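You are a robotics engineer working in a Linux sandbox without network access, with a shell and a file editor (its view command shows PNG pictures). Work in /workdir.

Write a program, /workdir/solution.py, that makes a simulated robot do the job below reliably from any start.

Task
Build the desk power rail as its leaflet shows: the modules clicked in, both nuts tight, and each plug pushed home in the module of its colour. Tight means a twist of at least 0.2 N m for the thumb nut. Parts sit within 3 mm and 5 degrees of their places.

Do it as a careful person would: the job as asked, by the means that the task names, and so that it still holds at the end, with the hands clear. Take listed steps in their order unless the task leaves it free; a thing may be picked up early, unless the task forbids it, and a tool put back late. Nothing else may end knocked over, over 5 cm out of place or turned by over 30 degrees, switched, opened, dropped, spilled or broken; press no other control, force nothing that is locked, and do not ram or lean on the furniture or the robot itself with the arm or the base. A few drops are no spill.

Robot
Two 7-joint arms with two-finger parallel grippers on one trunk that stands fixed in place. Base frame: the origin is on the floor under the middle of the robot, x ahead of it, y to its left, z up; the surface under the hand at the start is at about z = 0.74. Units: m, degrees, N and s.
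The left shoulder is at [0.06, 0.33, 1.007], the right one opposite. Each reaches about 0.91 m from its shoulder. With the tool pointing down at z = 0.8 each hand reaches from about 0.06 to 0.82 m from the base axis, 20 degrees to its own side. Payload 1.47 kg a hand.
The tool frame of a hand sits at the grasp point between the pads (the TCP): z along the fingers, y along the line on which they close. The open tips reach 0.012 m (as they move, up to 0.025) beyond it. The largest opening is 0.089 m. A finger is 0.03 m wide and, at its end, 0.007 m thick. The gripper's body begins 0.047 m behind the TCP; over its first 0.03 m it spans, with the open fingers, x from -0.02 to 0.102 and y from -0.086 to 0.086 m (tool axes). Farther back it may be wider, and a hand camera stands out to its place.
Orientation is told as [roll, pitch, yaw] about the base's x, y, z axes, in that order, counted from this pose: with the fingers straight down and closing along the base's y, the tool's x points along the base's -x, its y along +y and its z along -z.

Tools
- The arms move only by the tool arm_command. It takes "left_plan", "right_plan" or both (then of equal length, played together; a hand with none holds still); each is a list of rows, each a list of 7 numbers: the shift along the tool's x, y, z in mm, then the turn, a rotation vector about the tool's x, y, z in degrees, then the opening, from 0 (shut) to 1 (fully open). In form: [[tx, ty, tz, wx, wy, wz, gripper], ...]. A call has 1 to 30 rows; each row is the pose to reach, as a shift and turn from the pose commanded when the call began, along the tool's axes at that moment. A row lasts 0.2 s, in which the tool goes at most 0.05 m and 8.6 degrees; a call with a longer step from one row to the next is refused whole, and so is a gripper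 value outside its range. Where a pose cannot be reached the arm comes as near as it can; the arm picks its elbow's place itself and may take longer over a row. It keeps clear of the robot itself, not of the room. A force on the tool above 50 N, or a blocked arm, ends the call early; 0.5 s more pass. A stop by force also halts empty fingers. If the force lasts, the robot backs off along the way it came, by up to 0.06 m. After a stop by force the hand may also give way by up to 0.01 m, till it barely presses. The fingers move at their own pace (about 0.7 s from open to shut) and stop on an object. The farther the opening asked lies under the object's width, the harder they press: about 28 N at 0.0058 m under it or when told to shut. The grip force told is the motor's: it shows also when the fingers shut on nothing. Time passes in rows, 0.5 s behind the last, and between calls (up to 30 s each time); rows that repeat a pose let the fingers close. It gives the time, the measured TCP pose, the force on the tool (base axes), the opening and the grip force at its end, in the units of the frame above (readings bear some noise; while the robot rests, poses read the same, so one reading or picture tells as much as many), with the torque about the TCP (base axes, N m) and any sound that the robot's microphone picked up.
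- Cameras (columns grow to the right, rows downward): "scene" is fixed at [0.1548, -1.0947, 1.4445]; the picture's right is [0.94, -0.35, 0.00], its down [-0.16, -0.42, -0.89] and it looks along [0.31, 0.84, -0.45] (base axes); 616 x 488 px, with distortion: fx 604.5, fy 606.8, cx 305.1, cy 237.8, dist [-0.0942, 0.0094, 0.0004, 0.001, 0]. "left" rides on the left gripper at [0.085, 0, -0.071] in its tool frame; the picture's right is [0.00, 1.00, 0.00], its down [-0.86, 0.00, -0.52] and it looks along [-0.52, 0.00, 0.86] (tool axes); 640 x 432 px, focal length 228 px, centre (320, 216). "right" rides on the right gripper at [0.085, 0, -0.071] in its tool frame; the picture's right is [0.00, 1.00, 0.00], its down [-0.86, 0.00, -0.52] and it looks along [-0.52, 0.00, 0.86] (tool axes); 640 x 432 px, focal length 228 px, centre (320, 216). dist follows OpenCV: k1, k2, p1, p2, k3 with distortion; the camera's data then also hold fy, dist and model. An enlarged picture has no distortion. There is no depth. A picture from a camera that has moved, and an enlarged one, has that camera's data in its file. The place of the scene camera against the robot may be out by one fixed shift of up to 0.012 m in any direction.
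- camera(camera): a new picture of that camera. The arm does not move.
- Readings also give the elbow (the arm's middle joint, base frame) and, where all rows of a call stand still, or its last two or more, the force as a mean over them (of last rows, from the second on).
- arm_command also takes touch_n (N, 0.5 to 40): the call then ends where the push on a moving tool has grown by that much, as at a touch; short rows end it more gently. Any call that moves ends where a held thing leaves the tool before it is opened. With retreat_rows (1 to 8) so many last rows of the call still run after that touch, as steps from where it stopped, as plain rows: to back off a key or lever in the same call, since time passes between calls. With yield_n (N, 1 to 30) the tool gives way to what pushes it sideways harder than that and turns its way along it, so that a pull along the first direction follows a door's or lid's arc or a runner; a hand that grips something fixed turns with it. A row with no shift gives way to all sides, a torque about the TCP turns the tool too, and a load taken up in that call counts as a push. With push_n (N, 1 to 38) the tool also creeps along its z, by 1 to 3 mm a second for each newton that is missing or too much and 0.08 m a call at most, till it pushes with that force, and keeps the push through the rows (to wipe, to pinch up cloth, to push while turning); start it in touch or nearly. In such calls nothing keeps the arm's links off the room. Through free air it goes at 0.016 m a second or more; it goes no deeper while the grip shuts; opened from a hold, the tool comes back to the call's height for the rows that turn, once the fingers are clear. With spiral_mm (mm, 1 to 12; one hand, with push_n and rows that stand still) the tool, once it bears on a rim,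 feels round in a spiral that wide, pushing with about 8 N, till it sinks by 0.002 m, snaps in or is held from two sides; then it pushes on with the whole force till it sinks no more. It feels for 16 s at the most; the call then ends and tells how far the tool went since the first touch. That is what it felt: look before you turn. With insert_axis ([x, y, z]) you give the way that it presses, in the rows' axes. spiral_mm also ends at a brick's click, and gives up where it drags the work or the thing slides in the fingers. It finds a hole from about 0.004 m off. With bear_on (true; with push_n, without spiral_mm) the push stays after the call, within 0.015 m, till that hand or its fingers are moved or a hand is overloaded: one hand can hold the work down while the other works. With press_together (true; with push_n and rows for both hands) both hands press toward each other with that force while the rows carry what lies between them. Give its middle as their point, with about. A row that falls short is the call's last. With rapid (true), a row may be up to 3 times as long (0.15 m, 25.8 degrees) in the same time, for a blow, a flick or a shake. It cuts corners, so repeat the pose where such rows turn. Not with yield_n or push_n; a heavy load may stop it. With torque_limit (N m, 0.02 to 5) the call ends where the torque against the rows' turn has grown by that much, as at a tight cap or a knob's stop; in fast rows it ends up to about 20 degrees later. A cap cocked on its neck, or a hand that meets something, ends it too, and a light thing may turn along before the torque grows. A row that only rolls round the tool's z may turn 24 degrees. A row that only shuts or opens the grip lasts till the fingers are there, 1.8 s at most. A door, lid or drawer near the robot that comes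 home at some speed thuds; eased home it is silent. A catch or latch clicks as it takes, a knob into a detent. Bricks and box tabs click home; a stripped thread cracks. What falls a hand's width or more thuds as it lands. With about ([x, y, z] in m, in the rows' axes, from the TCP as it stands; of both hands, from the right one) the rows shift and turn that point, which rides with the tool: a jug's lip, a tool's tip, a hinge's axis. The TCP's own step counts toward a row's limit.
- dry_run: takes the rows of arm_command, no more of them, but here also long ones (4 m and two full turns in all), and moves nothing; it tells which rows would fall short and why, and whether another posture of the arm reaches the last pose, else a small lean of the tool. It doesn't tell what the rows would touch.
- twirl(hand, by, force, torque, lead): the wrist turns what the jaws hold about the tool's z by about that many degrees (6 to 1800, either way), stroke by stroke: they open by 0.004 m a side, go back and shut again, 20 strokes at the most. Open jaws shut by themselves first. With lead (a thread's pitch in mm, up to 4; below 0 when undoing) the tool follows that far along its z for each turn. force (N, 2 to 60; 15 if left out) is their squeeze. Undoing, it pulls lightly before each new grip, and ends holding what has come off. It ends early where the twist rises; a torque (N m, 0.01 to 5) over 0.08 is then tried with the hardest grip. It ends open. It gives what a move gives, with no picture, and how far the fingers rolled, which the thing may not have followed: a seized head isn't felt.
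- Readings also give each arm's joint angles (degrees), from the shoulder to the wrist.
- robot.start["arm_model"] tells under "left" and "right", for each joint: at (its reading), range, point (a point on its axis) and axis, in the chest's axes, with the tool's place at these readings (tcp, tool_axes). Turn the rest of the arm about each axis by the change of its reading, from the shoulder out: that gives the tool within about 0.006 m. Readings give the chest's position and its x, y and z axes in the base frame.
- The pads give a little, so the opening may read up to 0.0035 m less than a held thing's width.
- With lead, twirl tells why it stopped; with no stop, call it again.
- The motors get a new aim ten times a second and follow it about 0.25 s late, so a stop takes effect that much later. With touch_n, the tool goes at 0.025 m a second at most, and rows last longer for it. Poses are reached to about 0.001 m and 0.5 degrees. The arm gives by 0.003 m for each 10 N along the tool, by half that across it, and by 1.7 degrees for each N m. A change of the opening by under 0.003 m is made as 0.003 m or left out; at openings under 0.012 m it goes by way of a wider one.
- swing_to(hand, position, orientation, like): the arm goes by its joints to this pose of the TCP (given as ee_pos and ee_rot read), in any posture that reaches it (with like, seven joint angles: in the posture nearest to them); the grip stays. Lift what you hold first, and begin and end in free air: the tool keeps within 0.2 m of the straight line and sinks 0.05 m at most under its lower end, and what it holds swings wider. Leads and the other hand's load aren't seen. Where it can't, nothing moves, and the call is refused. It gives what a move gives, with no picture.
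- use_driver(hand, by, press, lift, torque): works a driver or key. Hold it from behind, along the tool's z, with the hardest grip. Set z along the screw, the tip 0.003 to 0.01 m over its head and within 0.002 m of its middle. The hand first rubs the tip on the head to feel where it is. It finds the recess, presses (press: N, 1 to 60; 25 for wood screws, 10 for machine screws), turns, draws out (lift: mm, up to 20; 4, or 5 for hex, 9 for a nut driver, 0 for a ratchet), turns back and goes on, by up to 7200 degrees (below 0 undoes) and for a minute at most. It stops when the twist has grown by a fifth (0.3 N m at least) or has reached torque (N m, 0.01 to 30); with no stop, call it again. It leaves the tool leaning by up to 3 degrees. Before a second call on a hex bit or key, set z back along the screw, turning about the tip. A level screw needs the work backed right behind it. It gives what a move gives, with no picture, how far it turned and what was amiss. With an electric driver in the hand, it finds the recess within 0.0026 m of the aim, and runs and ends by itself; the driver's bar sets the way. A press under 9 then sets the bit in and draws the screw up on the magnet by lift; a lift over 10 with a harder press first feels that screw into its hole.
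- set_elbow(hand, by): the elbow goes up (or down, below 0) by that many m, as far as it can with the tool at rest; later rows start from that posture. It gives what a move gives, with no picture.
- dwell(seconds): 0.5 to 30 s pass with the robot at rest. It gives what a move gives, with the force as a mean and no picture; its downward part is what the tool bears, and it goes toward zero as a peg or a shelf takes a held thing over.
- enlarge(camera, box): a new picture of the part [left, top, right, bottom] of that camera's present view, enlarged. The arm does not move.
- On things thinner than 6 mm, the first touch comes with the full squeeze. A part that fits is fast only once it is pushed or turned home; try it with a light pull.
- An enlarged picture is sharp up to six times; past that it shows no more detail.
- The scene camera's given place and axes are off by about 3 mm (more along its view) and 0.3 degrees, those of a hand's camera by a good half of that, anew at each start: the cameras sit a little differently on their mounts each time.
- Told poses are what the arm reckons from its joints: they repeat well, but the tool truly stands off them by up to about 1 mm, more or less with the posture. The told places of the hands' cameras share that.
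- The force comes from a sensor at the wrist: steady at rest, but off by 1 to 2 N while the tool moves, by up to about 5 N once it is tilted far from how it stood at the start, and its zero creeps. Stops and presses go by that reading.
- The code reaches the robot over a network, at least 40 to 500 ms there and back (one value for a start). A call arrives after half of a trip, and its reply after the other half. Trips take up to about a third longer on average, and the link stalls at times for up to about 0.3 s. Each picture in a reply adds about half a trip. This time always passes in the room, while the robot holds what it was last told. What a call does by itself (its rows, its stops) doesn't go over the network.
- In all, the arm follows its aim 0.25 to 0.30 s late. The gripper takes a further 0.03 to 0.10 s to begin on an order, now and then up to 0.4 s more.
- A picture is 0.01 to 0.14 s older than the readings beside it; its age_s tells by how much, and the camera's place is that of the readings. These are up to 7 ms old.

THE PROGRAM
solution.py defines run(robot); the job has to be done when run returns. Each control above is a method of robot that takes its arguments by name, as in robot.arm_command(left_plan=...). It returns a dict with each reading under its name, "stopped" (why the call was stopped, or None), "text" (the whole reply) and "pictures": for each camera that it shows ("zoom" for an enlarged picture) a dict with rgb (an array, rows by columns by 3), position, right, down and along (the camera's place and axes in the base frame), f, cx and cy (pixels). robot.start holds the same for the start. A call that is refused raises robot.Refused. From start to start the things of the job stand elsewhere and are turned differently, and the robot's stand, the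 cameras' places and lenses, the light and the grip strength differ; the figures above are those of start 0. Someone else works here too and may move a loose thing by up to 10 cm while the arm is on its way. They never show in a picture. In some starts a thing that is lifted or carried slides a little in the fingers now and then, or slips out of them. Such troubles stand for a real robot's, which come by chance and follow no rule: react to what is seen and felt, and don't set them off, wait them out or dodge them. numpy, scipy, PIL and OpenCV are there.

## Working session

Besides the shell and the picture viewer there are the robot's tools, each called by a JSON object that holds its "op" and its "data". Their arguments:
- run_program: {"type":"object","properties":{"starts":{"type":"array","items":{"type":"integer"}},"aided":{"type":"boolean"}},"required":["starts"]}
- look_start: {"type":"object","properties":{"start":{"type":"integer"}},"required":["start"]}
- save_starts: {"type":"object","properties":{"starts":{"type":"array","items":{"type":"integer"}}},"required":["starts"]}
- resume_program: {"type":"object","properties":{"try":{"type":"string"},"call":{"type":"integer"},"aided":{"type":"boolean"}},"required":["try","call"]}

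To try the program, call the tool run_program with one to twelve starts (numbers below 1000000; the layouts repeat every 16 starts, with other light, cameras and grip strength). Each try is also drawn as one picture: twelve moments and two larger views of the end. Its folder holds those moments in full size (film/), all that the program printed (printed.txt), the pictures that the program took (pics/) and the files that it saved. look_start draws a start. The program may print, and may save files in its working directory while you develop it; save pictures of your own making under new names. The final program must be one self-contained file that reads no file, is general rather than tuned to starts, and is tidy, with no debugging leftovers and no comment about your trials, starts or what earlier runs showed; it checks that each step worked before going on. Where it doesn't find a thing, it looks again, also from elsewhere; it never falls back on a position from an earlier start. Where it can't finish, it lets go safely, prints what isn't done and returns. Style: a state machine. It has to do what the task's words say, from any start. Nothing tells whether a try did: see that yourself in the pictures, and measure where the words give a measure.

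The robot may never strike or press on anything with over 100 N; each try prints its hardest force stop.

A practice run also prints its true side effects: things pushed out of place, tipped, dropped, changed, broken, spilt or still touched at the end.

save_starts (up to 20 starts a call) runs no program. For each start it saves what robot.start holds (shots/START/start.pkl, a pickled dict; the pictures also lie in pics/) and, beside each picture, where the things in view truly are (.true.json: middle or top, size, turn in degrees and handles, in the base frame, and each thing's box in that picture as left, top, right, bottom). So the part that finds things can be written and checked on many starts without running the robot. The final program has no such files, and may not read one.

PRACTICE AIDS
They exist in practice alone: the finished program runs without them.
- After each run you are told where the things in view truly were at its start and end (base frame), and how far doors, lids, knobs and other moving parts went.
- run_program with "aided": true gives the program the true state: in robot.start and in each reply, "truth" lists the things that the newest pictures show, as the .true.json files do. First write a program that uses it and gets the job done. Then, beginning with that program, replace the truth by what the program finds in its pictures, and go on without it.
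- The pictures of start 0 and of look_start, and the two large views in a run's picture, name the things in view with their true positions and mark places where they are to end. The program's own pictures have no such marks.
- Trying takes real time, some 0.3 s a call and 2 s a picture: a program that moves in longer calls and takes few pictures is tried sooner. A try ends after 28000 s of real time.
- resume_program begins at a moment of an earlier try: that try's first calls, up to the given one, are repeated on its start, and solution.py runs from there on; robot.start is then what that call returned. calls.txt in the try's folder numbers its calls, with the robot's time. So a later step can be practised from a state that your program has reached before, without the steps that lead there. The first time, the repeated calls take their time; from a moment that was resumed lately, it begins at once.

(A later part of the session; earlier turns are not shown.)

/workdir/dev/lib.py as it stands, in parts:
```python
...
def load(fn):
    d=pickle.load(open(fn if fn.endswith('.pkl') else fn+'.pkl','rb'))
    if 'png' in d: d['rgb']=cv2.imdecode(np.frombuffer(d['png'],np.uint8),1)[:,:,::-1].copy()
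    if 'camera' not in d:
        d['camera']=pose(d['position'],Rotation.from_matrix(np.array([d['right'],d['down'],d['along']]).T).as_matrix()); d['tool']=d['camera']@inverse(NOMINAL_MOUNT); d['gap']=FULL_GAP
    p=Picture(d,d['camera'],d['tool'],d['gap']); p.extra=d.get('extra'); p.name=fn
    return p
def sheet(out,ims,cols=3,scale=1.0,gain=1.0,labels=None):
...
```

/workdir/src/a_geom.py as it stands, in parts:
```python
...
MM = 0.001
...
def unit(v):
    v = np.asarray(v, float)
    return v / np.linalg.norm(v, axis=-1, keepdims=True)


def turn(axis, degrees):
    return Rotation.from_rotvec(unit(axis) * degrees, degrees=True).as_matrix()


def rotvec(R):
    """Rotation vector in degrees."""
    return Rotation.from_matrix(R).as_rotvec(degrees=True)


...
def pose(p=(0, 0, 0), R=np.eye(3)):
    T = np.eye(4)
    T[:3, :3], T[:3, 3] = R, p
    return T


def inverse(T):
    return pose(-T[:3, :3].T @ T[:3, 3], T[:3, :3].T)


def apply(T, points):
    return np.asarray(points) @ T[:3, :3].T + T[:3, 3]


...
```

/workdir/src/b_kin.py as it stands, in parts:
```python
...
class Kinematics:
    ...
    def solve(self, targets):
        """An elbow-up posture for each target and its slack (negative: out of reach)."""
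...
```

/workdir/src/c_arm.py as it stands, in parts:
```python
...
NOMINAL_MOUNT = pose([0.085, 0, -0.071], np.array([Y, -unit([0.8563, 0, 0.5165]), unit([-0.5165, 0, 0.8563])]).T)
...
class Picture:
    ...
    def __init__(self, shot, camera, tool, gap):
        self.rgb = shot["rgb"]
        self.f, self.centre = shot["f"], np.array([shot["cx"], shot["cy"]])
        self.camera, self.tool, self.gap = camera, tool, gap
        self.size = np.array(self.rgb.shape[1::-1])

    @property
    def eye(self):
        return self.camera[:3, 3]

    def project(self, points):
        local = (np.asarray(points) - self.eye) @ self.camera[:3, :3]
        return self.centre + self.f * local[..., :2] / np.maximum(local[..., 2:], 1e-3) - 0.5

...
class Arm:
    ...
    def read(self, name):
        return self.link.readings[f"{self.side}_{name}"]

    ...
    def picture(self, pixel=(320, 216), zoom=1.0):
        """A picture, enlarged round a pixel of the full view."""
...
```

{"op": "run_program", "data": {"starts": [18,21,26,28,30,25], "aided": true}}

```text
start 18: the program ran to its end; ended at 218 s after 106 calls; force stops 0; side effects: none; picture: runs/007_start18/film.png
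truly, at the start (base frame, m): end block middle [0.743, 0.013, 0.769], turned -54.0 degrees; end block middle [0.733, -0.198, 0.769], turned -120.0 degrees; rail fascia middle [0.625, 0.015, 0.763], turned -90.0 degrees; switch module middle [0.486, 0.293, 0.774], turned -159.0 degrees; white socket module middle [0.522, 0.401, 0.772], turned 127.0 degrees; white socket module middle [0.606, 0.275, 0.772], turned 104.0 degrees; red socket module middle [0.437, 0.07, 0.764], turned 7.0 degrees; blank module middle [0.46, -0.391, 0.751], turned 77.0 degrees; usb module middle [0.6, -0.372, 0.769], turned -68.0 degrees; phone module middle [0.649, -0.242, 0.769], turned 174.0 degrees; network module middle [0.518, -0.437, 0.751], turned 21.0 degrees; audio module middle [0.681, 0.06, 0.769], turned 172.0 degrees; video module middle [0.554, -0.317, 0.769], turned -114.0 degrees; thumb nut middle [0.415, -0.273, 0.747], turned -44.0 degrees; thumb nut middle [0.735, -0.368, 0.765], turned 76.0 degrees; red charger middle [0.71, 0.315, 0.787], turned -90.0 degrees
truly, at the end (base frame, m): end block middle [0.743, 0.013, 0.769], turned -54.0 degrees; end block middle [0.733, -0.198, 0.769], turned -120.0 degrees; rail fascia middle [0.625, 0.015, 0.763], turned -90.0 degrees; switch module middle [0.486, 0.293, 0.774], turned -159.0 degrees; white socket module middle [0.522, 0.401, 0.772], turned 127.0 degrees; white socket module middle [0.606, 0.275, 0.772], turned 104.0 degrees; red socket module middle [0.437, 0.07, 0.764], turned 7.0 degrees; blank module middle [0.46, -0.391, 0.751], turned 77.0 degrees; usb module middle [0.6, -0.372, 0.769], turned -68.0 degrees; phone module middle [0.649, -0.242, 0.769], turned 174.0 degrees; network module middle [0.518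, -0.437, 0.751], turned 21.0 degrees; audio module middle [0.681, 0.06, 0.769], turned 172.0 degrees; video module middle [0.554, -0.317, 0.769], turned -114.0 degrees; thumb nut middle [0.415, -0.273, 0.747], turned -44.0 degrees; thumb nut middle [0.735, -0.368, 0.765], turned 76.0 degrees; red charger middle [0.71, 0.315, 0.787], turned -90.0 degrees
park t 3.5 [0.36, 0.42, 1.0003] [0.2, 0.0, -179.8] F [-0.5, -0.1, 0.3] M [0.01, -0.07, 0.01] gap 0.0888 0.1 q [-16, -32, -1, 141, 0, 72, -16] None []
park t 7.1 [0.3598, -0.4202, 1.0001] [-0.1, 0.1, 179.8] F [0.1, 0.1, 0.0] M [-0.02, 0.01, 0.0] gap 0.0888 0.0 q [-16, -32, 0, 141, 0, 71, -16] None []
open 0.45 t 12.5 [0.34, 0.1202, 0.8602] [0.0, 9.8, 179.8] F [0.2, -0.5, 0.2] M [0.05, 0.02, 0.02] gap 0.0396 0.1 q [0, -24, 42, 157, 16, 35, 28] None []
open 0.00 t 14.8 [0.34, 0.1202, 0.8602] [0.0, 9.8, 179.8] F [0.1, -0.4, 0.1] M [0.03, 0.01, 0.02] gap 0.0 22.9 q [0, -24, 42, 157, 16, 35, 28] None []
open 1.00 t 17.4 [0.34, 0.1202, 0.8602] [0.0, 9.8, 179.8] F [0.2, -0.6, 0.2] M [0.06, 0.03, 0.02] gap 0.0888 0.0 q [0, -24, 42, 157, 16, 35, 28] None []
open 0.45 t 28.9 [0.3397, -0.1201, 0.8597] [0.1, 9.9, -179.9] F [0.0, -0.1, 0.1] M [0.01, 0.02, 0.0] gap 0.04 0.1 q [1, -23, 42, 157, 16, 34, 28] None []
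open 0.00 t 31.2 [0.3397, -0.1201, 0.8597] [0.1, 9.9, -179.9] F [0.2, -0.1, 0.3] M [0.01, 0.05, 0.0] gap 0.0 22.6 q [1, -23, 42, 157, 16, 34, 28] None []
open 1.00 t 33.7 [0.3397, -0.1201, 0.8597] [0.1, 9.9, -179.9] F [0.1, 0.0, 0.0] M [-0.01, 0.02, 0.01] gap 0.0888 0.0 q [1, -23, 42, 157, 16, 34, 28] None []

start 21: the program ran to its end; ended at 175 s after 106 calls; force stops 0; side effects: none; picture: runs/007_start21/film.png
truly, at the start (base frame, m): end block middle [0.725, -0.024, 0.769], turned -3.0 degrees; end block middle [0.699, 0.086, 0.769], turned 159.0 degrees; rail fascia middle [0.625, 0.115, 0.763], turned -90.0 degrees; switch module middle [0.491, 0.378, 0.774], turned 31.0 degrees; white socket module middle [0.609, 0.385, 0.772], turned -7.0 degrees; white socket module middle [0.488, 0.535, 0.763], turned -99.0 degrees; red socket module middle [0.695, 0.473, 0.772], turned -137.0 degrees; blank module middle [0.51, -0.195, 0.772], turned -90.0 degrees; usb module middle [0.701, -0.293, 0.761], turned -90.0 degrees; phone module middle [0.584, -0.228, 0.769], turned -146.0 degrees; network module middle [0.432, -0.17, 0.76], turned -177.0 degrees; audio module middle [0.651, -0.148, 0.769], turned -144.0 degrees; video module middle [0.504, -0.156, 0.769], turned 104.0 degrees; thumb nut middle [0.739, -0.167, 0.765], turned 8.0 degrees; thumb nut middle [0.734, -0.215, 0.765], turned 24.0 degrees; red charger middle [0.71, 0.415, 0.787], turned -90.0 degrees
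truly, at the end (base frame, m): end block middle [0.725, -0.024, 0.769], turned -3.0 degrees; end block middle [0.699, 0.086, 0.769], turned 159.0 degrees; rail fascia middle [0.625, 0.115, 0.763], turned -90.0 degrees; switch module middle [0.491, 0.378, 0.774], turned 31.0 degrees; white socket module middle [0.609, 0.385, 0.772], turned -7.0 degrees; white socket module middle [0.488, 0.535, 0.763], turned -99.0 degrees; red socket module middle [0.695, 0.473, 0.772], turned -137.0 degrees; blank module middle [0.51, -0.195, 0.772], turned -90.0 degrees; usb module middle [0.701, -0.293, 0.761], turned -90.0 degrees; phone module middle [0.584, -0.228, 0.769], turned -146.0 degrees; network module middle [0.432, -0.17, 0.76], turned -177.0 degrees; audio module middle [0.651, -0.148, 0.769], turned -144.0 degrees; video module middle [0.504, -0.156, 0.769], turned 104.0 degrees; thumb nut middle [0.739, -0.167, 0.765], turned 8.0 degrees; thumb nut middle [0.734, -0.215, 0.765], turned 24.0 degrees; red charger middle [0.71, 0.415, 0.787], turned -90.0 degrees
park t 3.2 [0.3604, 0.4203, 0.9999] [0.0, -0.2, -179.8] F [-0.1, 0.0, -0.2] M [-0.01, -0.03, 0.0] gap 0.0889 0.0 q [-17, -32, 0, 141, 0, 72, -16] None []
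park t 7.1 [0.3599, -0.4197, 0.9997] [0.1, 0.0, -179.8] F [0.2, -0.1, 0.1] M [0.01, 0.04, 0.0] gap 0.0889 0.1 q [-16, -32, -1, 141, 0, 71, -16] None []
open 0.45 t 11.9 [0.34, 0.1197, 0.8602] [0.1, 10.0, 180.0] F [-0.2, 0.3, 0.0] M [-0.04, -0.03, 0.0] gap 0.0398 0.0 q [1, -24, 42, 157, 16, 34, 28] None []
open 0.00 t 13.4 [0.34, 0.1197, 0.8602] [0.1, 10.0, 180.0] F [-0.2, 0.2, 0.1] M [-0.04, -0.03, -0.01] gap 0.0 22.7 q [1, -24, 42, 157, 16, 34, 28] None []
open 1.00 t 15.1 [0.34, 0.1197, 0.8602] [0.1, 10.0, 180.0] F [-0.2, 0.2, 0.2] M [-0.04, -0.02, -0.01] gap 0.0889 0.1 q [1, -24, 42, 157, 16, 34, 28] None []
open 0.45 t 24.0 [0.3399, -0.1205, 0.8596] [0.1, 10.1, 179.9] F [0.1, -0.1, 0.1] M [0.02, 0.02, 0.01] gap 0.0406 0.0 q [0, -24, 43, 157, 16, 34, 28] None []
open 0.00 t 25.4 [0.3401, -0.1196, 0.8597] [0.1, 10.1, 179.9] F [0.1, -0.1, -0.1] M [0.01, 0.02, 0.0] gap 0.0 20.6 q [0, -24, 43, 157, 16, 34, 28] None []
open 1.00 t 27.1 [0.3401, -0.1196, 0.8598] [0.1, 10.1, 179.9] F [0.1, -0.1, 0.1] M [0.01, 0.02, 0.0] gap 0.0889 0.1 q [0, -24, 43, 157, 16, 34, 28] None []

start 26: the program ran to its end; ended at 167 s after 106 calls; force stops 0; side effects: none; picture: runs/007_start26/film.png
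truly, at the start (base frame, m): end block middle [0.598, -0.226, 0.769], turned -99.0 degrees; end block middle [0.766, -0.07, 0.769], turned 73.0 degrees; rail fascia middle [0.675, 0.015, 0.763], turned -90.0 degrees; switch module middle [0.763, 0.074, 0.774], turned 136.0 degrees; white socket module middle [0.484, 0.322, 0.763], turned 79.0 degrees; white socket module middle [0.747, 0.401, 0.772], turned 50.0 degrees; red socket module middle [0.51, 0.24, 0.772], turned 114.0 degrees; blank module middle [0.656, -0.35, 0.769], turned 126.0 degrees; usb module middle [0.468, -0.357, 0.751], turned -156.0 degrees; phone module middle [0.751, -0.427, 0.751], turned -97.0 degrees; network module middle [0.579, -0.364, 0.769], turned -95.0 degrees; audio module middle [0.512, -0.307, 0.769], turned -165.0 degrees; video module middle [0.585, -0.283, 0.769], turned 106.0 degrees; thumb nut middle [0.666, -0.281, 0.765], turned 51.0 degrees; thumb nut middle [0.808, -0.262, 0.765], turned 38.0 degrees; red charger middle [0.76, 0.315, 0.787], turned -90.0 degrees
truly, at the end (base frame, m): rail fascia middle [0.675, 0.015, 0.763], turned -90.0 degrees; switch module middle [0.763, 0.074, 0.774], turned 136.0 degrees; white socket module middle [0.484, 0.322, 0.763], turned 79.0 degrees; white socket module middle [0.747, 0.401, 0.772], turned 50.0 degrees; red socket module middle [0.51, 0.24, 0.772], turned 114.0 degrees; usb module middle [0.468, -0.357, 0.751], turned -156.0 degrees; audio module middle [0.512, -0.307, 0.769], turned -165.0 degrees; thumb nut middle [0.808, -0.262, 0.765], turned 38.0 degrees; red charger middle [0.76, 0.315, 0.787], turned -90.0 degrees; orange usb stick middle [0.76, 0.255, 0.786], turned -90.0 degrees; blue network tester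 middle [0.76, 0.2, 0.786], turned -90.0 degrees; purple video stick middle [0.76, 0.145, 0.793], turned -90.0 degrees; table bin middle [0.585, -0.615, 0.783], turned 90.0 degrees; lever middle [0.465, -0.717, 0.777], turned -90.0 degrees; glass cloth middle [0.63, 0.569, 0.749], its own corners [[0.458, 0.69, 0.742], [0.456, 0.441, 0.743], [0.804, 0.443, 0.745], [0.801, 0.695, 0.745]], 69% lying open
park t 3.2 [0.36, 0.4199, 0.9997] [0.1, 0.0, 180.0] F [-0.1, 0.1, 0.0] M [-0.01, -0.01, 0.0] gap 0.0889 0.0 q [-17, -32, 0, 141, 0, 71, -17] None []
park t 6.4 [0.3595, -0.4205, 0.9997] [-0.1, -0.3, 179.8] F [0.1, 0.1, -0.1] M [-0.02, 0.02, 0.0] gap 0.0889 0.0 q [-17, -32, 0, 141, 0, 72, -16] None []
open 0.45 t 11.2 [0.3402, 0.12, 0.86] [0.2, 9.8, 179.8] F [0.3, -0.2, 0.3] M [0.03, 0.05, 0.01] gap 0.0399 0.1 q [1, -23, 42, 157, 16, 34, 28] None []
open 0.00 t 12.9 [0.3402, 0.12, 0.86] [0.2, 9.8, 179.8] F [0.3, -0.1, 0.0] M [0.01, 0.05, 0.01] gap 0.0 22.7 q [1, -23, 42, 157, 16, 34, 28] None []
open 1.00 t 14.5 [0.3402, 0.12, 0.86] [0.2, 9.8, 179.8] F [0.2, 0.2, 0.2] M [-0.04, 0.03, 0.01] gap 0.0889 0.1 q [1, -23, 42, 157, 16, 34, 28] None []
open 0.45 t 23.1 [0.3404, -0.1198, 0.86] [-0.1, 10.0, 180.0] F [0.1, -0.1, -0.3] M [0.02, 0.0, 0.01] gap 0.0399 0.1 q [1, -23, 42, 157, 16, 34, 28] None []
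open 0.00 t 24.4 [0.3404, -0.1198, 0.86] [-0.1, 10.0, 180.0] F [0.0, -0.4, -0.3] M [0.07, -0.01, 0.01] gap 0.0 21.9 q [1, -23, 42, 157, 16, 34, 28] None []
open 1.00 t 26.0 [0.3404, -0.1198, 0.86] [-0.1, 10.0, 180.0] F [0.0, -0.4, -0.1] M [0.06, -0.01, 0.01] gap 0.0889 0.1 q [1, -23, 42, 157, 16, 34, 28] None []

start 28: the program ran to its end; ended at 171 s after 106 calls; force stops 0; side effects: none; picture: runs/007_start28/film.png
truly, at the start (base frame, m): end block middle [0.727, -0.116, 0.769], turned 44.0 degrees; end block middle [0.75, 0.006, 0.769], turned -89.0 degrees; rail fascia middle [0.625, 0.015, 0.763], turned -90.0 degrees; switch module middle [0.437, 0.308, 0.767], turned 120.0 degrees; white socket module middle [0.54, 0.275, 0.772], turned 12.0 degrees; white socket module middle [0.578, 0.361, 0.772], turned -107.0 degrees; red socket module middle [0.685, 0.382, 0.772], turned -22.0 degrees; blank module middle [0.474, -0.408, 0.754], turned -106.0 degrees; usb module middle [0.767, -0.32, 0.769], turned -2.0 degrees; phone module middle [0.639, -0.371, 0.769], turned -91.0 degrees; network module middle [0.475, -0.244, 0.769], turned -168.0 degrees; audio module middle [0.652, -0.245, 0.769], turned 17.0 degrees; video module middle [0.563, -0.344, 0.769], turned -139.0 degrees; thumb nut middle [0.589, -0.25, 0.765], turned -100.0 degrees; thumb nut middle [0.769, -0.385, 0.752], turned -12.0 degrees; red charger middle [0.71, 0.315, 0.787], turned -90.0 degrees
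truly, at the end (base frame, m): end block middle [0.727, -0.116, 0.769], turned 44.0 degrees; end block middle [0.75, 0.006, 0.769], turned -89.0 degrees; rail fascia middle [0.625, 0.015, 0.763], turned -90.0 degrees; switch module middle [0.437, 0.308, 0.767], turned 120.0 degrees; white socket module middle [0.54, 0.275, 0.772], turned 12.0 degrees; white socket module middle [0.578, 0.361, 0.772], turned -107.0 degrees; red socket module middle [0.685, 0.382, 0.772], turned -22.0 degrees; blank module middle [0.474, -0.408, 0.754], turned -106.0 degrees; phone module middle [0.639, -0.371, 0.769], turned -91.0 degrees; network module middle [0.475, -0.244, 0.769], turned -168.0 degrees; audio module middle [0.652, -0.245, 0.769], turned 17.0 degrees; video module middle [0.563, -0.344, 0.769], turned -139.0 degrees; thumb nut middle [0.589, -0.25, 0.765], turned -100.0 degrees; red charger middle [0.71, 0.315, 0.787], turned -90.0 degrees; orange usb stick middle [0.71, 0.255, 0.786], turned -90.0 degrees; blue network tester middle [0.71, 0.2, 0.786], turned -90.0 degrees
park t 3.4 [0.3597, 0.4199, 1.0] [0.0, 0.0, -179.9] F [0.2, 0.0, -0.2] M [-0.01, 0.03, 0.0] gap 0.0888 0.1 q [-16, -32, -1, 141, 0, 71, -16] None []
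park t 6.7 [0.3599, -0.4197, 0.9996] [0.0, -0.2, -179.9] F [0.1, 0.0, 0.2] M [0.0, 0.01, 0.0] gap 0.0888 0.0 q [-17, -32, 0, 141, 0, 72, -17] None []
open 0.45 t 11.4 [0.3398, 0.1199, 0.86] [-0.1, 10.1, 179.8] F [-0.4, -0.2, 0.1] M [0.03, -0.05, 0.01] gap 0.0405 0.0 q [0, -24, 43, 157, 16, 34, 28] None []
open 0.00 t 12.8 [0.3398, 0.1199, 0.86] [-0.1, 10.1, 179.8] F [-0.2, -0.2, 0.1] M [0.03, -0.04, 0.02] gap 0.0 20.1 q [0, -24, 43, 157, 16, 34, 28] None []
open 1.00 t 14.4 [0.3398, 0.1199, 0.86] [-0.1, 10.1, 179.8] F [-0.2, -0.3, 0.0] M [0.05, -0.03, 0.02] gap 0.0888 0.1 q [0, -24, 43, 157, 16, 34, 28] None []
open 0.45 t 23.2 [0.3397, -0.1202, 0.8602] [-0.1, 9.7, 180.0] F [0.0, -0.2, -0.1] M [0.03, 0.0, 0.01] gap 0.04 0.1 q [1, -23, 42, 157, 16, 35, 28] None []
open 0.00 t 24.6 [0.3397, -0.1202, 0.8602] [-0.1, 9.7, 180.0] F [0.0, -0.4, -0.2] M [0.05, -0.01, 0.01] gap 0.0 21.9 q [1, -23, 42, 157, 16, 35, 28] None []
open 1.00 t 26.2 [0.3397, -0.1202, 0.8602] [-0.1, 9.7, 180.0] F [0.0, -0.2, 0.2] M [0.03, 0.0, 0.01] gap 0.0888 0.2 q [1, -23, 42, 157, 16, 35, 28] None []

start 30: the program ran to its end; ended at 179 s after 106 calls; force stops 0; side effects: none; picture: runs/007_start30/film.png
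truly, at the start (base frame, m): end block middle [0.693, -0.139, 0.769], turned 151.0 degrees; end block middle [0.698, -0.039, 0.769], turned -46.0 degrees; rail fascia middle [0.625, 0.015, 0.763], turned -90.0 degrees; switch module middle [0.389, 0.307, 0.756], turned 79.0 degrees; white socket module middle [0.469, 0.376, 0.772], turned -55.0 degrees; white socket module middle [0.622, 0.351, 0.772], turned 59.0 degrees; red socket module middle [0.441, 0.177, 0.766], turned -29.0 degrees; blank module middle [0.596, -0.373, 0.769], turned -89.0 degrees; usb module middle [0.62, -0.296, 0.769], turned 132.0 degrees; phone module middle [0.758, -0.312, 0.769], turned -15.0 degrees; network module middle [0.671, -0.321, 0.769], turned -180.0 degrees; audio module middle [0.712, -0.407, 0.754], turned -51.0 degrees; video module middle [0.464, -0.405, 0.754], turned -79.0 degrees; thumb nut middle [0.684, -0.244, 0.765], turned 54.0 degrees; thumb nut middle [0.563, -0.277, 0.765], turned 149.0 degrees; red charger middle [0.71, 0.315, 0.787], turned -90.0 degrees
truly, at the end (base frame, m): end block middle [0.693, -0.139, 0.769], turned 151.0 degrees; end block middle [0.698, -0.039, 0.769], turned -46.0 degrees; rail fascia middle [0.625, 0.015, 0.763], turned -90.0 degrees; switch module middle [0.389, 0.307, 0.756], turned 79.0 degrees; white socket module middle [0.469, 0.376, 0.772], turned -55.0 degrees; white socket module middle [0.622, 0.351, 0.772], turned 59.0 degrees; red socket module middle [0.441, 0.177, 0.766], turned -29.0 degrees; blank module middle [0.596, -0.373, 0.769], turned -89.0 degrees; usb module middle [0.62, -0.296, 0.769], turned 132.0 degrees; phone module middle [0.758, -0.312, 0.769], turned -15.0 degrees; network module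 middle [0.671, -0.321, 0.769], turned -180.0 degrees; audio module middle [0.712, -0.407, 0.754], turned -51.0 degrees; video module middle [0.464, -0.405, 0.754], turned -79.0 degrees; thumb nut middle [0.684, -0.244, 0.765], turned 54.0 degrees; thumb nut middle [0.563, -0.277, 0.765], turned 149.0 degrees; red charger middle [0.71, 0.315, 0.787], turned -90.0 degrees
park t 3.9 [0.3598, 0.42, 1.0005] [0.1, -0.2, -180.0] F [0.0, 0.2, 0.1] M [-0.02, 0.01, 0.01] gap 0.0889 0.0 q [-16, -32, 0, 141, 0, 72, -16] None []
park t 7.2 [0.3601, -0.4197, 0.9998] [0.2, 0.0, 179.9] F [-0.1, -0.1, 0.0] M [0.01, -0.01, -0.01] gap 0.0889 0.1 q [-16, -32, 0, 141, 0, 71, -16] None []
open 0.45 t 12.1 [0.34, 0.1196, 0.8603] [0.1, 9.8, -179.8] F [-0.4, 0.0, -0.1] M [-0.01, -0.05, -0.01] gap 0.0403 0.0 q [-1, -24, 43, 157, 17, 35, 28] None []
open 0.00 t 13.6 [0.34, 0.1196, 0.8603] [0.1, 9.8, -179.8] F [-0.3, 0.0, -0.1] M [-0.01, -0.05, -0.01] gap 0.0 20.4 q [-1, -24, 43, 157, 17, 35, 28] None []
open 1.00 t 15.5 [0.3401, 0.1196, 0.8603] [0.1, 9.8, -179.8] F [-0.3, 0.0, 0.0] M [0.0, -0.04, -0.01] gap 0.0889 0.1 q [-1, -24, 43, 157, 17, 35, 28] None []
open 0.45 t 24.8 [0.3402, -0.1198, 0.8599] [0.1, 10.1, 179.9] F [-0.1, -0.3, 0.2] M [0.06, -0.01, 0.0] gap 0.0403 0.0 q [0, -24, 43, 157, 17, 34, 28] None []
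open 0.00 t 26.4 [0.3402, -0.1198, 0.8599] [0.1, 10.1, 179.9] F [-0.1, -0.3, 0.3] M [0.05, -0.01, -0.01] gap 0.0 20.3 q [0, -24, 43, 157, 17, 34, 28] None []
open 1.00 t 28.1 [0.3402, -0.1198, 0.8599] [0.1, 10.1, 179.9] F [-0.1, -0.4, 0.2] M [0.07, -0.01, 0.0] gap 0.0889 0.1 q [0, -24, 43, 157, 17, 34, 28] None []

start 25: the program ran to its end; ended at 197 s after 106 calls; force stops 0; side effects: none; picture: runs/007_start25/film.png
truly, at the start (base frame, m): end block middle [0.703, -0.028, 0.769], turned -152.0 degrees; end block middle [0.699, -0.176, 0.769], turned -118.0 degrees; rail fascia middle [0.625, -0.035, 0.763], turned -90.0 degrees; switch module middle [0.6, 0.23, 0.774], turned -90.0 degrees; white socket module middle [0.689, 0.331, 0.772], turned 57.0 degrees; white socket module middle [0.431, 0.355, 0.762], turned 79.0 degrees; red socket module middle [0.5, 0.275, 0.772], turned 173.0 degrees; blank module middle [0.596, -0.3, 0.769], turned 92.0 degrees; usb module middle [0.451, -0.435, 0.763], turned -103.0 degrees; phone module middle [0.53, -0.325, 0.769], turned -50.0 degrees; network module middle [0.68, -0.399, 0.769], turned -122.0 degrees; audio module middle [0.428, -0.365, 0.754], turned -178.0 degrees; video module middle [0.655, -0.336, 0.769], turned 30.0 degrees; thumb nut middle [0.755, -0.293, 0.765], turned 114.0 degrees; thumb nut middle [0.737, -0.36, 0.765], turned 81.0 degrees; red charger middle [0.71, 0.265, 0.787], turned -90.0 degrees
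truly, at the end (base frame, m): end block middle [0.703, -0.028, 0.769], turned -152.0 degrees; end block middle [0.699, -0.176, 0.769], turned -118.0 degrees; rail fascia middle [0.625, -0.035, 0.763], turned -90.0 degrees; switch module middle [0.6, 0.23, 0.774], turned -90.0 degrees; white socket module middle [0.689, 0.331, 0.772], turned 57.0 degrees; white socket module middle [0.431, 0.355, 0.762], turned 79.0 degrees; red socket module middle [0.5, 0.275, 0.772], turned 173.0 degrees; blank module middle [0.596, -0.3, 0.769], turned 92.0 degrees; usb module middle [0.451, -0.435, 0.763], turned -103.0 degrees; phone module middle [0.53, -0.325, 0.769], turned -50.0 degrees; network module middle [0.68, -0.399, 0.769], turned -122.0 degrees; audio module middle [0.428, -0.365, 0.754], turned -178.0 degrees; video module middle [0.655, -0.336, 0.769], turned 30.0 degrees; thumb nut middle [0.755, -0.293, 0.765], turned 114.0 degrees; thumb nut middle [0.737, -0.36, 0.765], turned 81.0 degrees; red charger middle [0.71, 0.265, 0.787], turned -90.0 degrees
park t 4.0 [0.36, 0.4199, 1.0002] [-0.1, 0.1, 179.8] F [0.1, 0.2, -0.2] M [-0.02, 0.03, 0.0] gap 0.0889 0.1 q [-16, -32, 0, 141, 0, 71, -17] None []
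park t 7.5 [0.3594, -0.42, 0.9996] [-0.2, 0.1, -179.9] F [0.0, 0.1, 0.1] M [-0.02, -0.01, 0.0] gap 0.0889 0.0 q [-16, -32, 0, 141, 0, 71, -17] None []
open 0.45 t 12.8 [0.3404, 0.1199, 0.86] [-0.1, 10.0, -179.9] F [0.1, 0.2, 0.0] M [-0.02, 0.02, 0.0] gap 0.04 0.2 q [1, -23, 42, 157, 15, 34, 29] None []
open 0.00 t 14.8 [0.3404, 0.1199, 0.86] [-0.1, 10.0, -179.9] F [0.3, 0.0, -0.2] M [-0.01, 0.05, 0.01] gap 0.0 22.2 q [1, -23, 42, 157, 15, 34, 29] None []
open 1.00 t 16.9 [0.3404, 0.1199, 0.86] [-0.1, 10.0, -179.9] F [0.0, -0.1, -0.1] M [0.02, 0.01, 0.02] gap 0.0889 0.0 q [1, -23, 42, 157, 15, 34, 29] None []
open 0.45 t 27.2 [0.34, -0.1201, 0.8602] [0.2, 9.9, -179.9] F [0.1, 0.0, 0.0] M [-0.01, 0.0, -0.01] gap 0.04 0.1 q [-1, -24, 43, 157, 17, 35, 28] None []
open 0.00 t 29.1 [0.34, -0.1201, 0.8602] [0.2, 9.9, -179.9] F [0.0, 0.0, 0.0] M [-0.01, -0.01, -0.01] gap 0.0 22.1 q [-1, -24, 43, 157, 17, 35, 28] None []
open 1.00 t 31.2 [0.34, -0.1201, 0.8602] [0.2, 9.9, -179.9] F [0.0, 0.0, 0.0] M [0.0, -0.02, 0.0] gap 0.0889 0.0 q [-1, -24, 43, 157, 17, 35, 28] None []
```

```bash
cd /workdir; python3 - <<'E'
exec(open('/workdir/dev/lib.py').read())
ds=sorted(glob.glob('runs/007_*/'))
sheet('a',[load(d+'leaflet').rgb[::-1,::-1] for d in ds],3,labels=ds,gain=1.2)
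ims=[];lab=[]
for d in ds:
    for f in sorted(glob.glob(d+'part*_0.pkl')):
        p=load(f); t=p.extra
        if t.get('tilt',0) not in (0,90) or (t['name']=='usb module' and t['foot_top_z'][1]>0.785):
            ims.append(p.rgb); lab.append('%s %s %s'%(d[-4:],t['name'],t['tilt']))
sheet('b',ims,5,scale=0.6,labels=lab)
E
```

```text
(no output)
```

View /workdir/view/a.png

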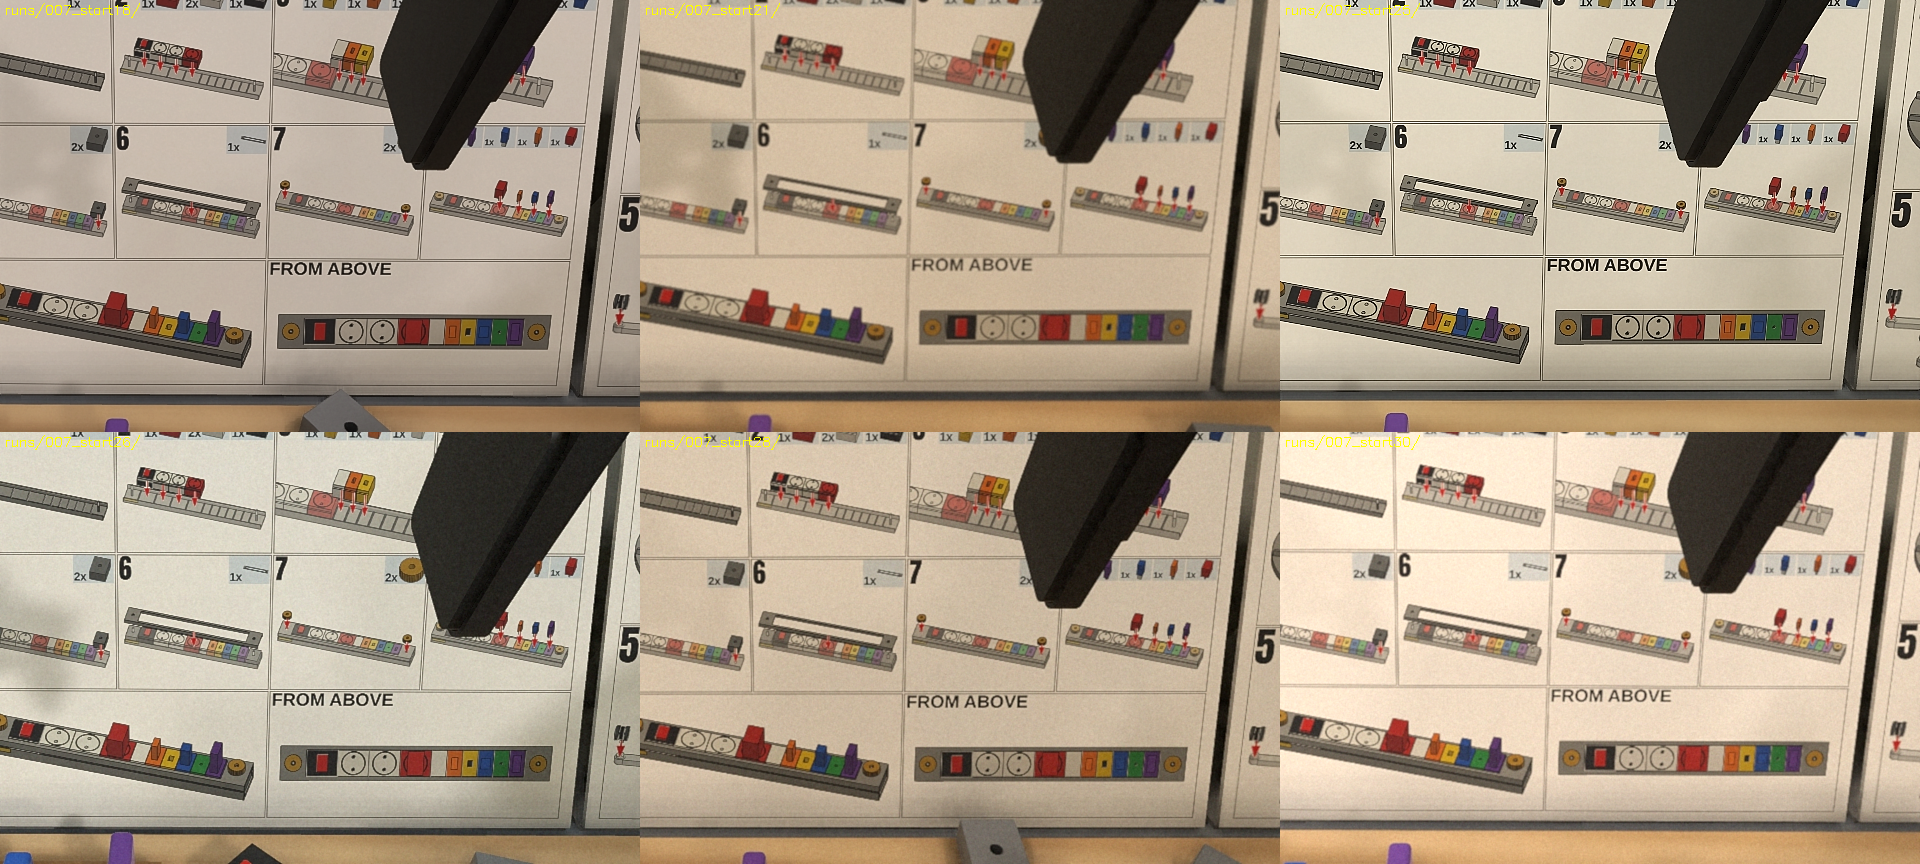

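View /workdir/view/b.png

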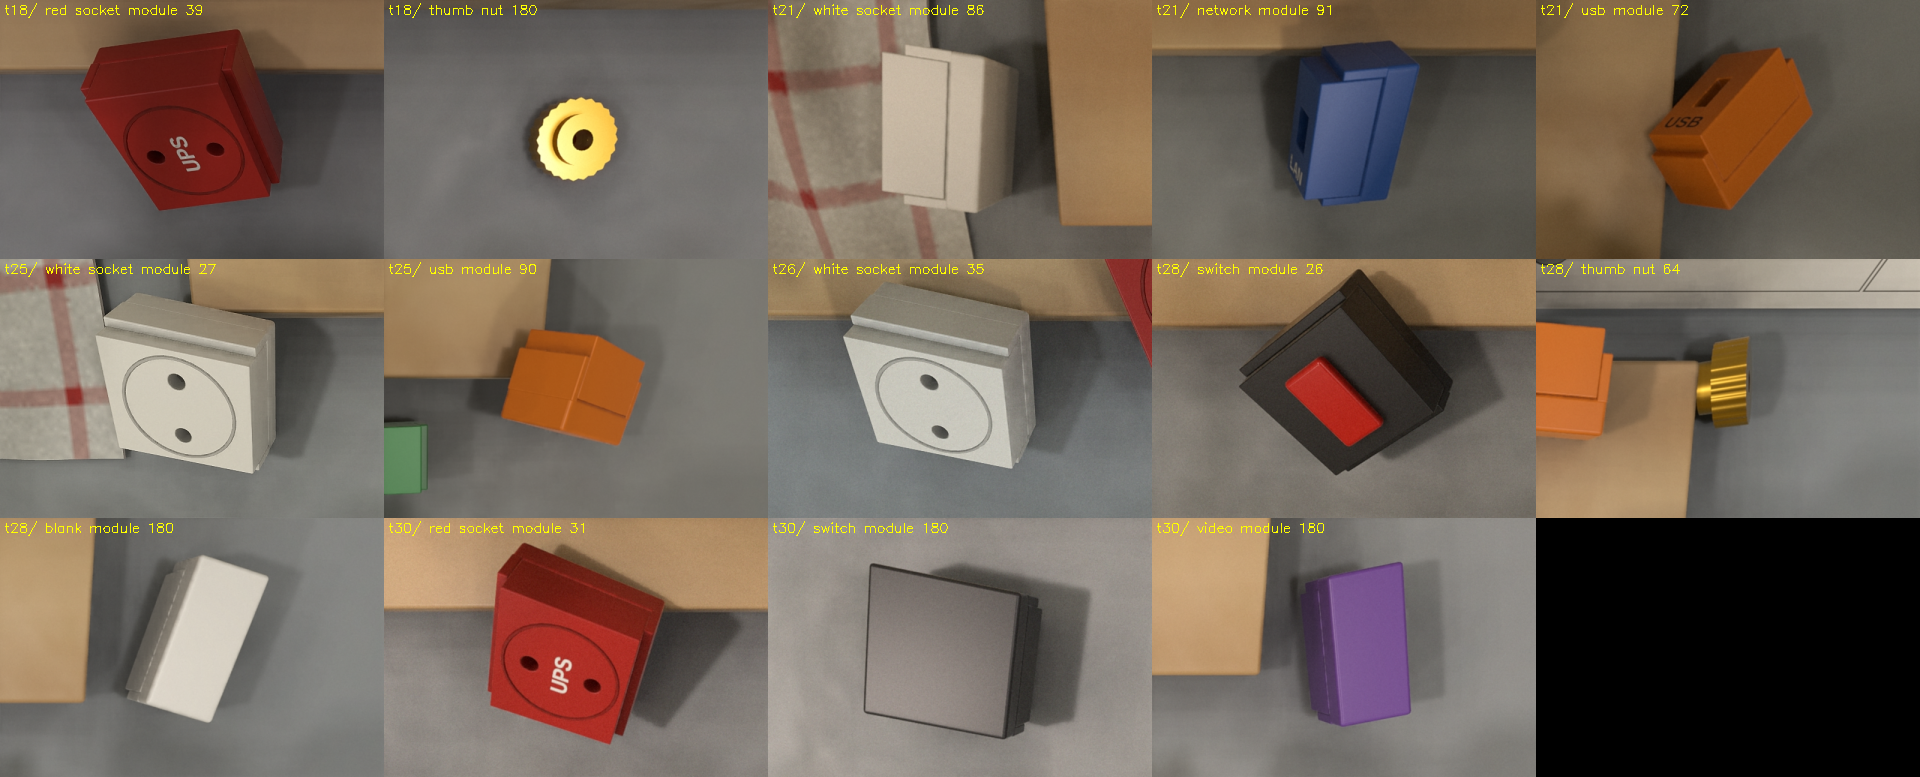

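```bash
cd /workdir; cat > src/d_shape.py <<'E'


# ------------------------------------------------------------------ shapes

def box(x, y, z):
    """Limits in mm; a single number is a width about the middle."""
    return np.array([(-v / 2, v / 2) if np.isscalar(v) else v for v in (x, y, z)], float).T * MM


def stroke(a, b, spacing):
    """Points along a segment, with their tangents."""
    a, b = np.asarray(a, float), np.asarray(b, float)
    n = max(2, round(np.linalg.norm(b - a) / spacing))
    return np.hstack([a + np.outer((np.arange(n) + 0.5) / n, b - a), np.tile(unit(b - a), (n, 1))])


def ring(x, y, z, diameter, n=16):
    """Points of a level circle (mm), with their tangents."""
    t = (np.arange(n) + 0.5) * 2 * np.pi / n
    out = np.column_stack([np.cos(t), np.sin(t), 0 * t])
    return np.hstack([(np.array([x, y, z]) + out * diameter / 2) * MM, np.cross(Z, out)])


def frame(x, y, z, spacing=2 * MM):
    """Points of a level rectangle (mm), with their tangents."""
    (x0, y0, _), (x1, y1, _) = box(x, y, 0)
    corners = [(x0, y0, z * MM), (x1, y0, z * MM), (x1, y1, z * MM), (x0, y1, z * MM)]
    return np.vstack([stroke(corners[i - 1], corners[i], spacing) for i in range(4)])


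def box_edges(limits, spacing):
    parts = []
    for axis in range(3):
        others = [i for i in range(3) if i != axis]
        for sides in itertools.product((0, 1), repeat=2):
            ends = limits.copy()
            ends[:, others] = limits[sides, others]
            parts.append(stroke(*ends, spacing))
    return np.vstack(parts)


class Shape:
    """Boxes and upright cylinders, with the edges by which they are recognised."""

    def __init__(self, boxes=(), drums=(), marks=(), outlined=True, spacing=2.5 * MM):
        self.boxes = np.reshape(boxes, (-1, 2, 3))
        self.drums = np.reshape(drums, (-1, 2, 3))
        self.solids = np.concatenate([self.boxes, self.drums])
        self.bounds = np.array([self.solids[:, 0].min(axis=0), self.solids[:, 1].max(axis=0)])
        self.middle = self.bounds.mean(axis=0)
        self.radius = np.linalg.norm(self.bounds[1] - self.middle)
        self.outlined, self.spacing = outlined, spacing
        lines = list(marks)
        if outlined:
            lines += [box_edges(b, spacing) for b in self.boxes]
            lines += [ring(*d.mean(axis=0)[:2] / MM, z / MM, (d[1, 0] - d[0, 0]) / MM, 24)
                      for d in self.drums for z in d[:, 2]]
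        self.lines = np.vstack(lines) if lines else np.zeros((0, 6))

    def hides(self, eye, points, grow=-0.05 * MM):
        """Which points a solid hides from the eye (all in the shape's frame)."""
        way = (eye - points)[:, None] + 1e-12
        low, high = self.solids[:, 0] - grow, self.solids[:, 1] + grow
        a, b = (low - points[:, None]) / way, (high - points[:, None]) / way
        enter, leave = np.minimum(a, b).max(axis=2), np.maximum(a, b).min(axis=2)
        for i in range(len(self.boxes), len(self.solids)):
            off, flat = points[:, :2] - self.solids[i].mean(axis=0)[:2], way[:, 0, :2]
            nearest = -(off * flat).sum(axis=1) / (flat ** 2).sum(axis=1)
            room = ((high[i, 0] - low[i, 0]) / 2) ** 2 - ((off + nearest[:, None] * flat) ** 2).sum(axis=1)
            half = np.sqrt(np.maximum(room, 0) / (flat ** 2).sum(axis=1))
            enter[:, i], leave[:, i] = np.maximum(enter[:, i], nearest - half), np.minimum(leave[:, i], nearest + half)
        return (np.maximum(enter, 0) < np.minimum(leave, 1)).any(axis=1)

    def edges(self, eye):
        """The edge points that are seen from the eye, with their tangents."""
        lines = [self.lines]
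        for low, high in self.drums if self.outlined else ():
            middle, r = (low + high) / 2, (high[0] - low[0]) / 2
            toward = (eye - middle) * [1, 1, 0]
            cos = r / max(np.linalg.norm(toward), r)
            for side in (-1, 1):
                at = middle + r * unit(toward) @ turn(Z, side * np.degrees(np.arccos(cos)))
                lines.append(stroke([*at[:2], low[2]], [*at[:2], high[2]], self.spacing))
        lines = np.vstack(lines)
        return lines[~self.hides(eye, lines[:, :3])]
E
cat > src/e_fit.py <<'E'


# ---------------------------------------------------- fitting shapes to edges

class EdgeField:
    """Measures how far the nearest edge of a picture lies from expected edge points."""

    def __init__(self, picture):
        self.picture, self.levels = picture, {}

    def level(self, k):
        """The picture at 1 / 2**k of its size, and the slope that its grain alone gives."""
        if k not in self.levels:
            image = cv2.pyrDown(self.level(k - 1)[0]) if k else \
                cv2.GaussianBlur(self.picture.rgb.astype(np.float32), (0, 0), 0.8)
            slope = np.linalg.norm(image[::3, 2:] - image[::3, :-2], axis=2) / 2
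            self.levels[k] = image, float(np.percentile(slope, 35))
        return self.levels[k]

    def search(self, pixels, normals, reach):
        """Offsets along the normals (pixels) and the strengths (0 to 1) of the edges there."""
        k = int(np.clip(np.log2(max(reach, 1) / 3.5), 0, 3))
        image, grain = self.level(k)
        n = int(np.clip(np.ceil(reach / 2 ** k), 2, 9)) + 2
        steps = np.arange(-n, n + 1)
        grid = (pixels[:, None, None] / 2 ** k + steps[:, None] * normals[:, None, None]
                + np.array([-2.0, 0, 2])[:, None, None] * (normals[:, ::-1] * [1, -1])[:, None, None])
        grid = grid.reshape(len(pixels), -1, 2).astype(np.float32)
        values = cv2.remap(image, grid, None, cv2.INTER_LINEAR, borderMode=cv2.BORDER_REPLICATE)
        values = values.reshape(len(pixels), 3, -1, 3)
        across = values.mean(axis=1)
        slope = np.linalg.norm(across[:, 2:] - across[:, :-2], axis=2) / 2
        along = np.linalg.norm(values[:, 2, 2:-2] - values[:, 0, 2:-2], axis=2) / 4
        before, peak, after = slope[:, :-2], slope[:, 1:-1], slope[:, 2:]
        offsets = (steps[2:-2] + np.clip(0.5 * (after - before) / (2 * peak - before - after + 1e-6), -0.5, 0.5)) * 2 ** k
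        clear = np.maximum(peak - 1.5 * along - grain, 0) * ((peak >= before) & (peak >= after))
        strength = clear / (clear + 1.0 + grain)
        best = np.argmax(strength * np.exp(-(offsets / reach) ** 2 * 1.5), axis=1)
        rows = np.arange(len(pixels))
        return offsets[rows, best], strength[rows, best]


def visible_edges(shape, T, picture, screens):
    """The shape's edge points in the base frame that the picture shows."""
    lines = shape.edges(apply(inverse(T), picture.eye))
    points = apply(T, lines[:, :3])
    pixels = picture.project(points)
    keep = ((pixels > 4) & (pixels < picture.size - 5)).all(axis=1)
    for screen, S, margin in screens(picture):
        back = inverse(S)
        keep[keep] = ~screen.hides(apply(back, picture.eye), apply(back, points[keep]), margin)
    return lines[keep]


def measure(lines, T, picture, reach):
    """For each edge point: its miss (m), the edge's strength and the way that a shift acts."""
    points, tangents = apply(T, lines[:, :3]), lines[:, 3:] @ T[:3, :3].T
    pixels = picture.project(points)
    run = picture.project(points + tangents * MM) - pixels
    normals = unit(run[:, ::-1] * [1, -1] + 1e-9)
    scale = ((points - picture.eye) @ picture.camera[:3, 2]) / picture.f
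    offsets, strength = picture.field.search(pixels, normals, reach / np.median(scale))
    slant = ((pixels - picture.centre) * normals).sum(axis=1, keepdims=True) / picture.f
    ways = np.hstack([normals, -slant]) @ picture.camera[:3, :3].T
    length = np.minimum(np.linalg.norm(run, axis=1) * scale / MM, 1)
    return offsets * scale, strength, ways, length


def no_screens(picture):
    return ()


WIDE, NEAR, FINE = (4, 4, 3, 2, 1.4, 1, 0.7), (2.5, 1.8, 1.2, 0.8, 0.6, 0.6), (1.0, 0.7, 0.6, 0.6)


def fit(shape, T, pictures, reaches=NEAR, leeway=None, screens=no_screens, axes=np.eye(3)):
    """Move the shape from pose T onto the pictures' edges.

    `reaches` are the search widths of the rounds (mm). `leeway` (mm and degrees, along
    `axes`) ties the result to T. Gives the pose and the share of edges that were found.
    """
    start, pivot = T, shape.middle
    leeway = np.array([20] * 3 + [40] * 3 if leeway is None else leeway) * np.repeat([MM, np.pi / 180], 3)
    tie = np.kron(np.eye(2), axes.T) / leeway[:, None]
    for i, reach in enumerate(np.array(reaches) * MM):
        if i % 3 == 0 or i == len(reaches) - 1:
            seen = [(p, visible_edges(shape, T, p, screens)) for p in pictures]
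            seen = [(p, lines) for p, lines in seen if len(lines)]
        if not seen:
            return T, 0.0
        miss, strength, ways, length = map(np.concatenate, zip(*(measure(l, T, p, reach) for p, l in seen)))
        levers = (np.vstack([l[:, :3] for _, l in seen]) - pivot) @ T[:3, :3].T
        J = np.hstack([ways, np.cross(levers, ways)])
        drift = np.concatenate([apply(start, pivot) - apply(T, pivot), np.radians(rotvec(start[:3, :3] @ T[:3, :3].T))])
        step = np.zeros(6)
        for width in reach * np.array([1.0, 0.5, 0.35]):
            weight = length * strength / (1 + ((miss - J @ step) / width) ** 2) ** 2 / (1.5 * reach) ** 2
            step = np.linalg.solve((J.T * weight) @ J + tie.T @ tie, (J.T * weight) @ miss + tie.T @ tie @ drift)
        R = Rotation.from_rotvec(step[3:]).as_matrix() @ T[:3, :3]
        T = pose(apply(T, pivot) + step[:3] - R @ pivot, R)
    found = strength * np.exp(-((miss - J @ step) / (0.6 * reach)) ** 2)
    return T, float(found @ length / length.sum())
E
python3 - <<'E'
s=open('/workdir/src/c_arm.py').read()
s=s.replace("""        self.size = np.array(self.rgb.shape[1::-1])
""","""        self.size = np.array(self.rgb.shape[1::-1])
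        self.field = EdgeField(self)
""")
open('/workdir/src/c_arm.py','w').write(s)
E
cat >> dev/lib.py <<'E'
def overlay(pic,items,up=1,gain=1.0,screens=no_screens):
    im=np.clip(pic.rgb*gain,0,255).astype('uint8')
    if up!=1: im=cv2.resize(im,None,fx=up,fy=up,interpolation=cv2.INTER_CUBIC)
    for shape,T in items:
        l=visible_edges(shape,T,pic,screens)
        if not len(l): continue
        m,s,w,ln=measure(l,T,pic,0.6*MM)
        for uv,mm,ss in zip(pic.project(apply(T,l[:,:3])),m,s):
            ok=ss*np.exp(-(mm/0.36/MM)**2)
            cv2.circle(im,tuple(np.round(((uv+0.5)*up-0.5)*16).astype(int)),20,(0,255,255) if ok>0.3 else (255,0,255),-1,cv2.LINE_AA,4)
    return im
E
python3 - <<'E'
exec(open('/workdir/dev/lib.py').read())
# finger corner rays: intersect with the known pad plane
for nm in ['fing_right_a','fing_right_b']:
    p=load('runs/006_start0/'+nm)
    C=NOMINAL_MOUNT
    pts={'fing_right_a':[(392,53),(431,200),(432,210),(222,352),(380,50),(360,43),(325,42),(255,150),(243,158)],'fing_right_b':[(264,58),(222,205),(222,215),(422,360),(277,54),(298,44),(335,45),(402,153),(412,158)]}[nm]
    for uv in pts:
        r=np.append((np.array(uv)-p.centre)/p.f,1)@C[:3,:3].T
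        s=np.sign(r[1]); 
        print(nm,uv,'on pad plane',(C[:3,3]+r*(s*0.0444)/r[1])*1000,' on x=16',(C[:3,3]+r*(0.016-0.085)/r[0])*1000)
sheet('a',[load('runs/007_start25/'+n).rgb for n in ['fing_left_a','fing_left_0.45']],2,scale=1.5,gain=2.5)
E
```

```text
fing_right_a (392, 53) on pad plane [ 10.3007 -44.4     12.4307]  on x=16 [ 16.     -41.0124   6.0652]
fing_right_a (431, 200) on pad plane [-15.5416 -44.4     12.0743]  on x=16 [ 16.     -30.471  -13.9875]
fing_right_a (432, 210) on pad plane [-17.0073 -44.4     11.6284]  on x=16 [ 16.     -30.0332 -15.1083]
fing_right_a (222, 352) on pad plane [ 12.7749 -44.4    -26.6771]  on x=16 [ 16.     -42.4174 -28.6563]
fing_right_a (380, 50) on pad plane [ 12.9598 -44.4      9.9771]  on x=16 [ 16.     -42.5262   6.5597]
fing_right_a (360, 43) on pad plane [ 17.2271 -44.4      6.3296]  on x=16 [ 16.     -45.2039   7.7297]
fing_right_a (325, 42) on pad plane [ 22.7675 -44.4      0.1604]  on x=16 [ 16.     -49.2283   7.8987]
fing_right_a (255, 150) on pad plane [ 23.2629 -44.4    -14.6078]  on x=16 [ 16.     -49.6233  -7.9736]
fing_right_a (243, 158) on pad plane [ 24.1076 -44.4    -16.2715]  on x=16 [ 16.     -50.3117  -8.9847]
fing_right_b (264, 58) on pad plane [12.9181 44.4     8.6558]  on x=16 [16.     42.5017  5.2501]
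fing_right_b (222, 205) on pad plane [-12.2757  44.4      8.5813]  on x=16 [ 16.      31.494  -14.5511]
fing_right_b (222, 215) on pad plane [-13.3874  44.4      7.9107]  on x=16 [ 16.      31.1381 -15.6592]
fing_right_b (422, 360) on pad plane [ 12.7467  44.4    -27.3427]  on x=16 [ 16.      42.4008 -29.3084]
fing_right_b (277, 54) on pad plane [15.6615 44.4     6.2785]  on x=16 [16.     44.1833  5.9013]
fing_right_b (298, 44) on pad plane [20.0546 44.4     2.9447]  on x=16 [16.     47.1719  7.5612]
fing_right_b (335, 45) on pad plane [25.2523 44.4    -3.1188]  on x=16 [16.     51.2756  7.3931]
fing_right_b (402, 153) on pad plane [ 25.055   44.4    -16.5761]  on x=16 [16.     51.1069 -8.3551]
fing_right_b (412, 158) on pad plane [ 25.8245  44.4    -17.8146]  on x=16 [16.     51.7714 -8.9847]
```

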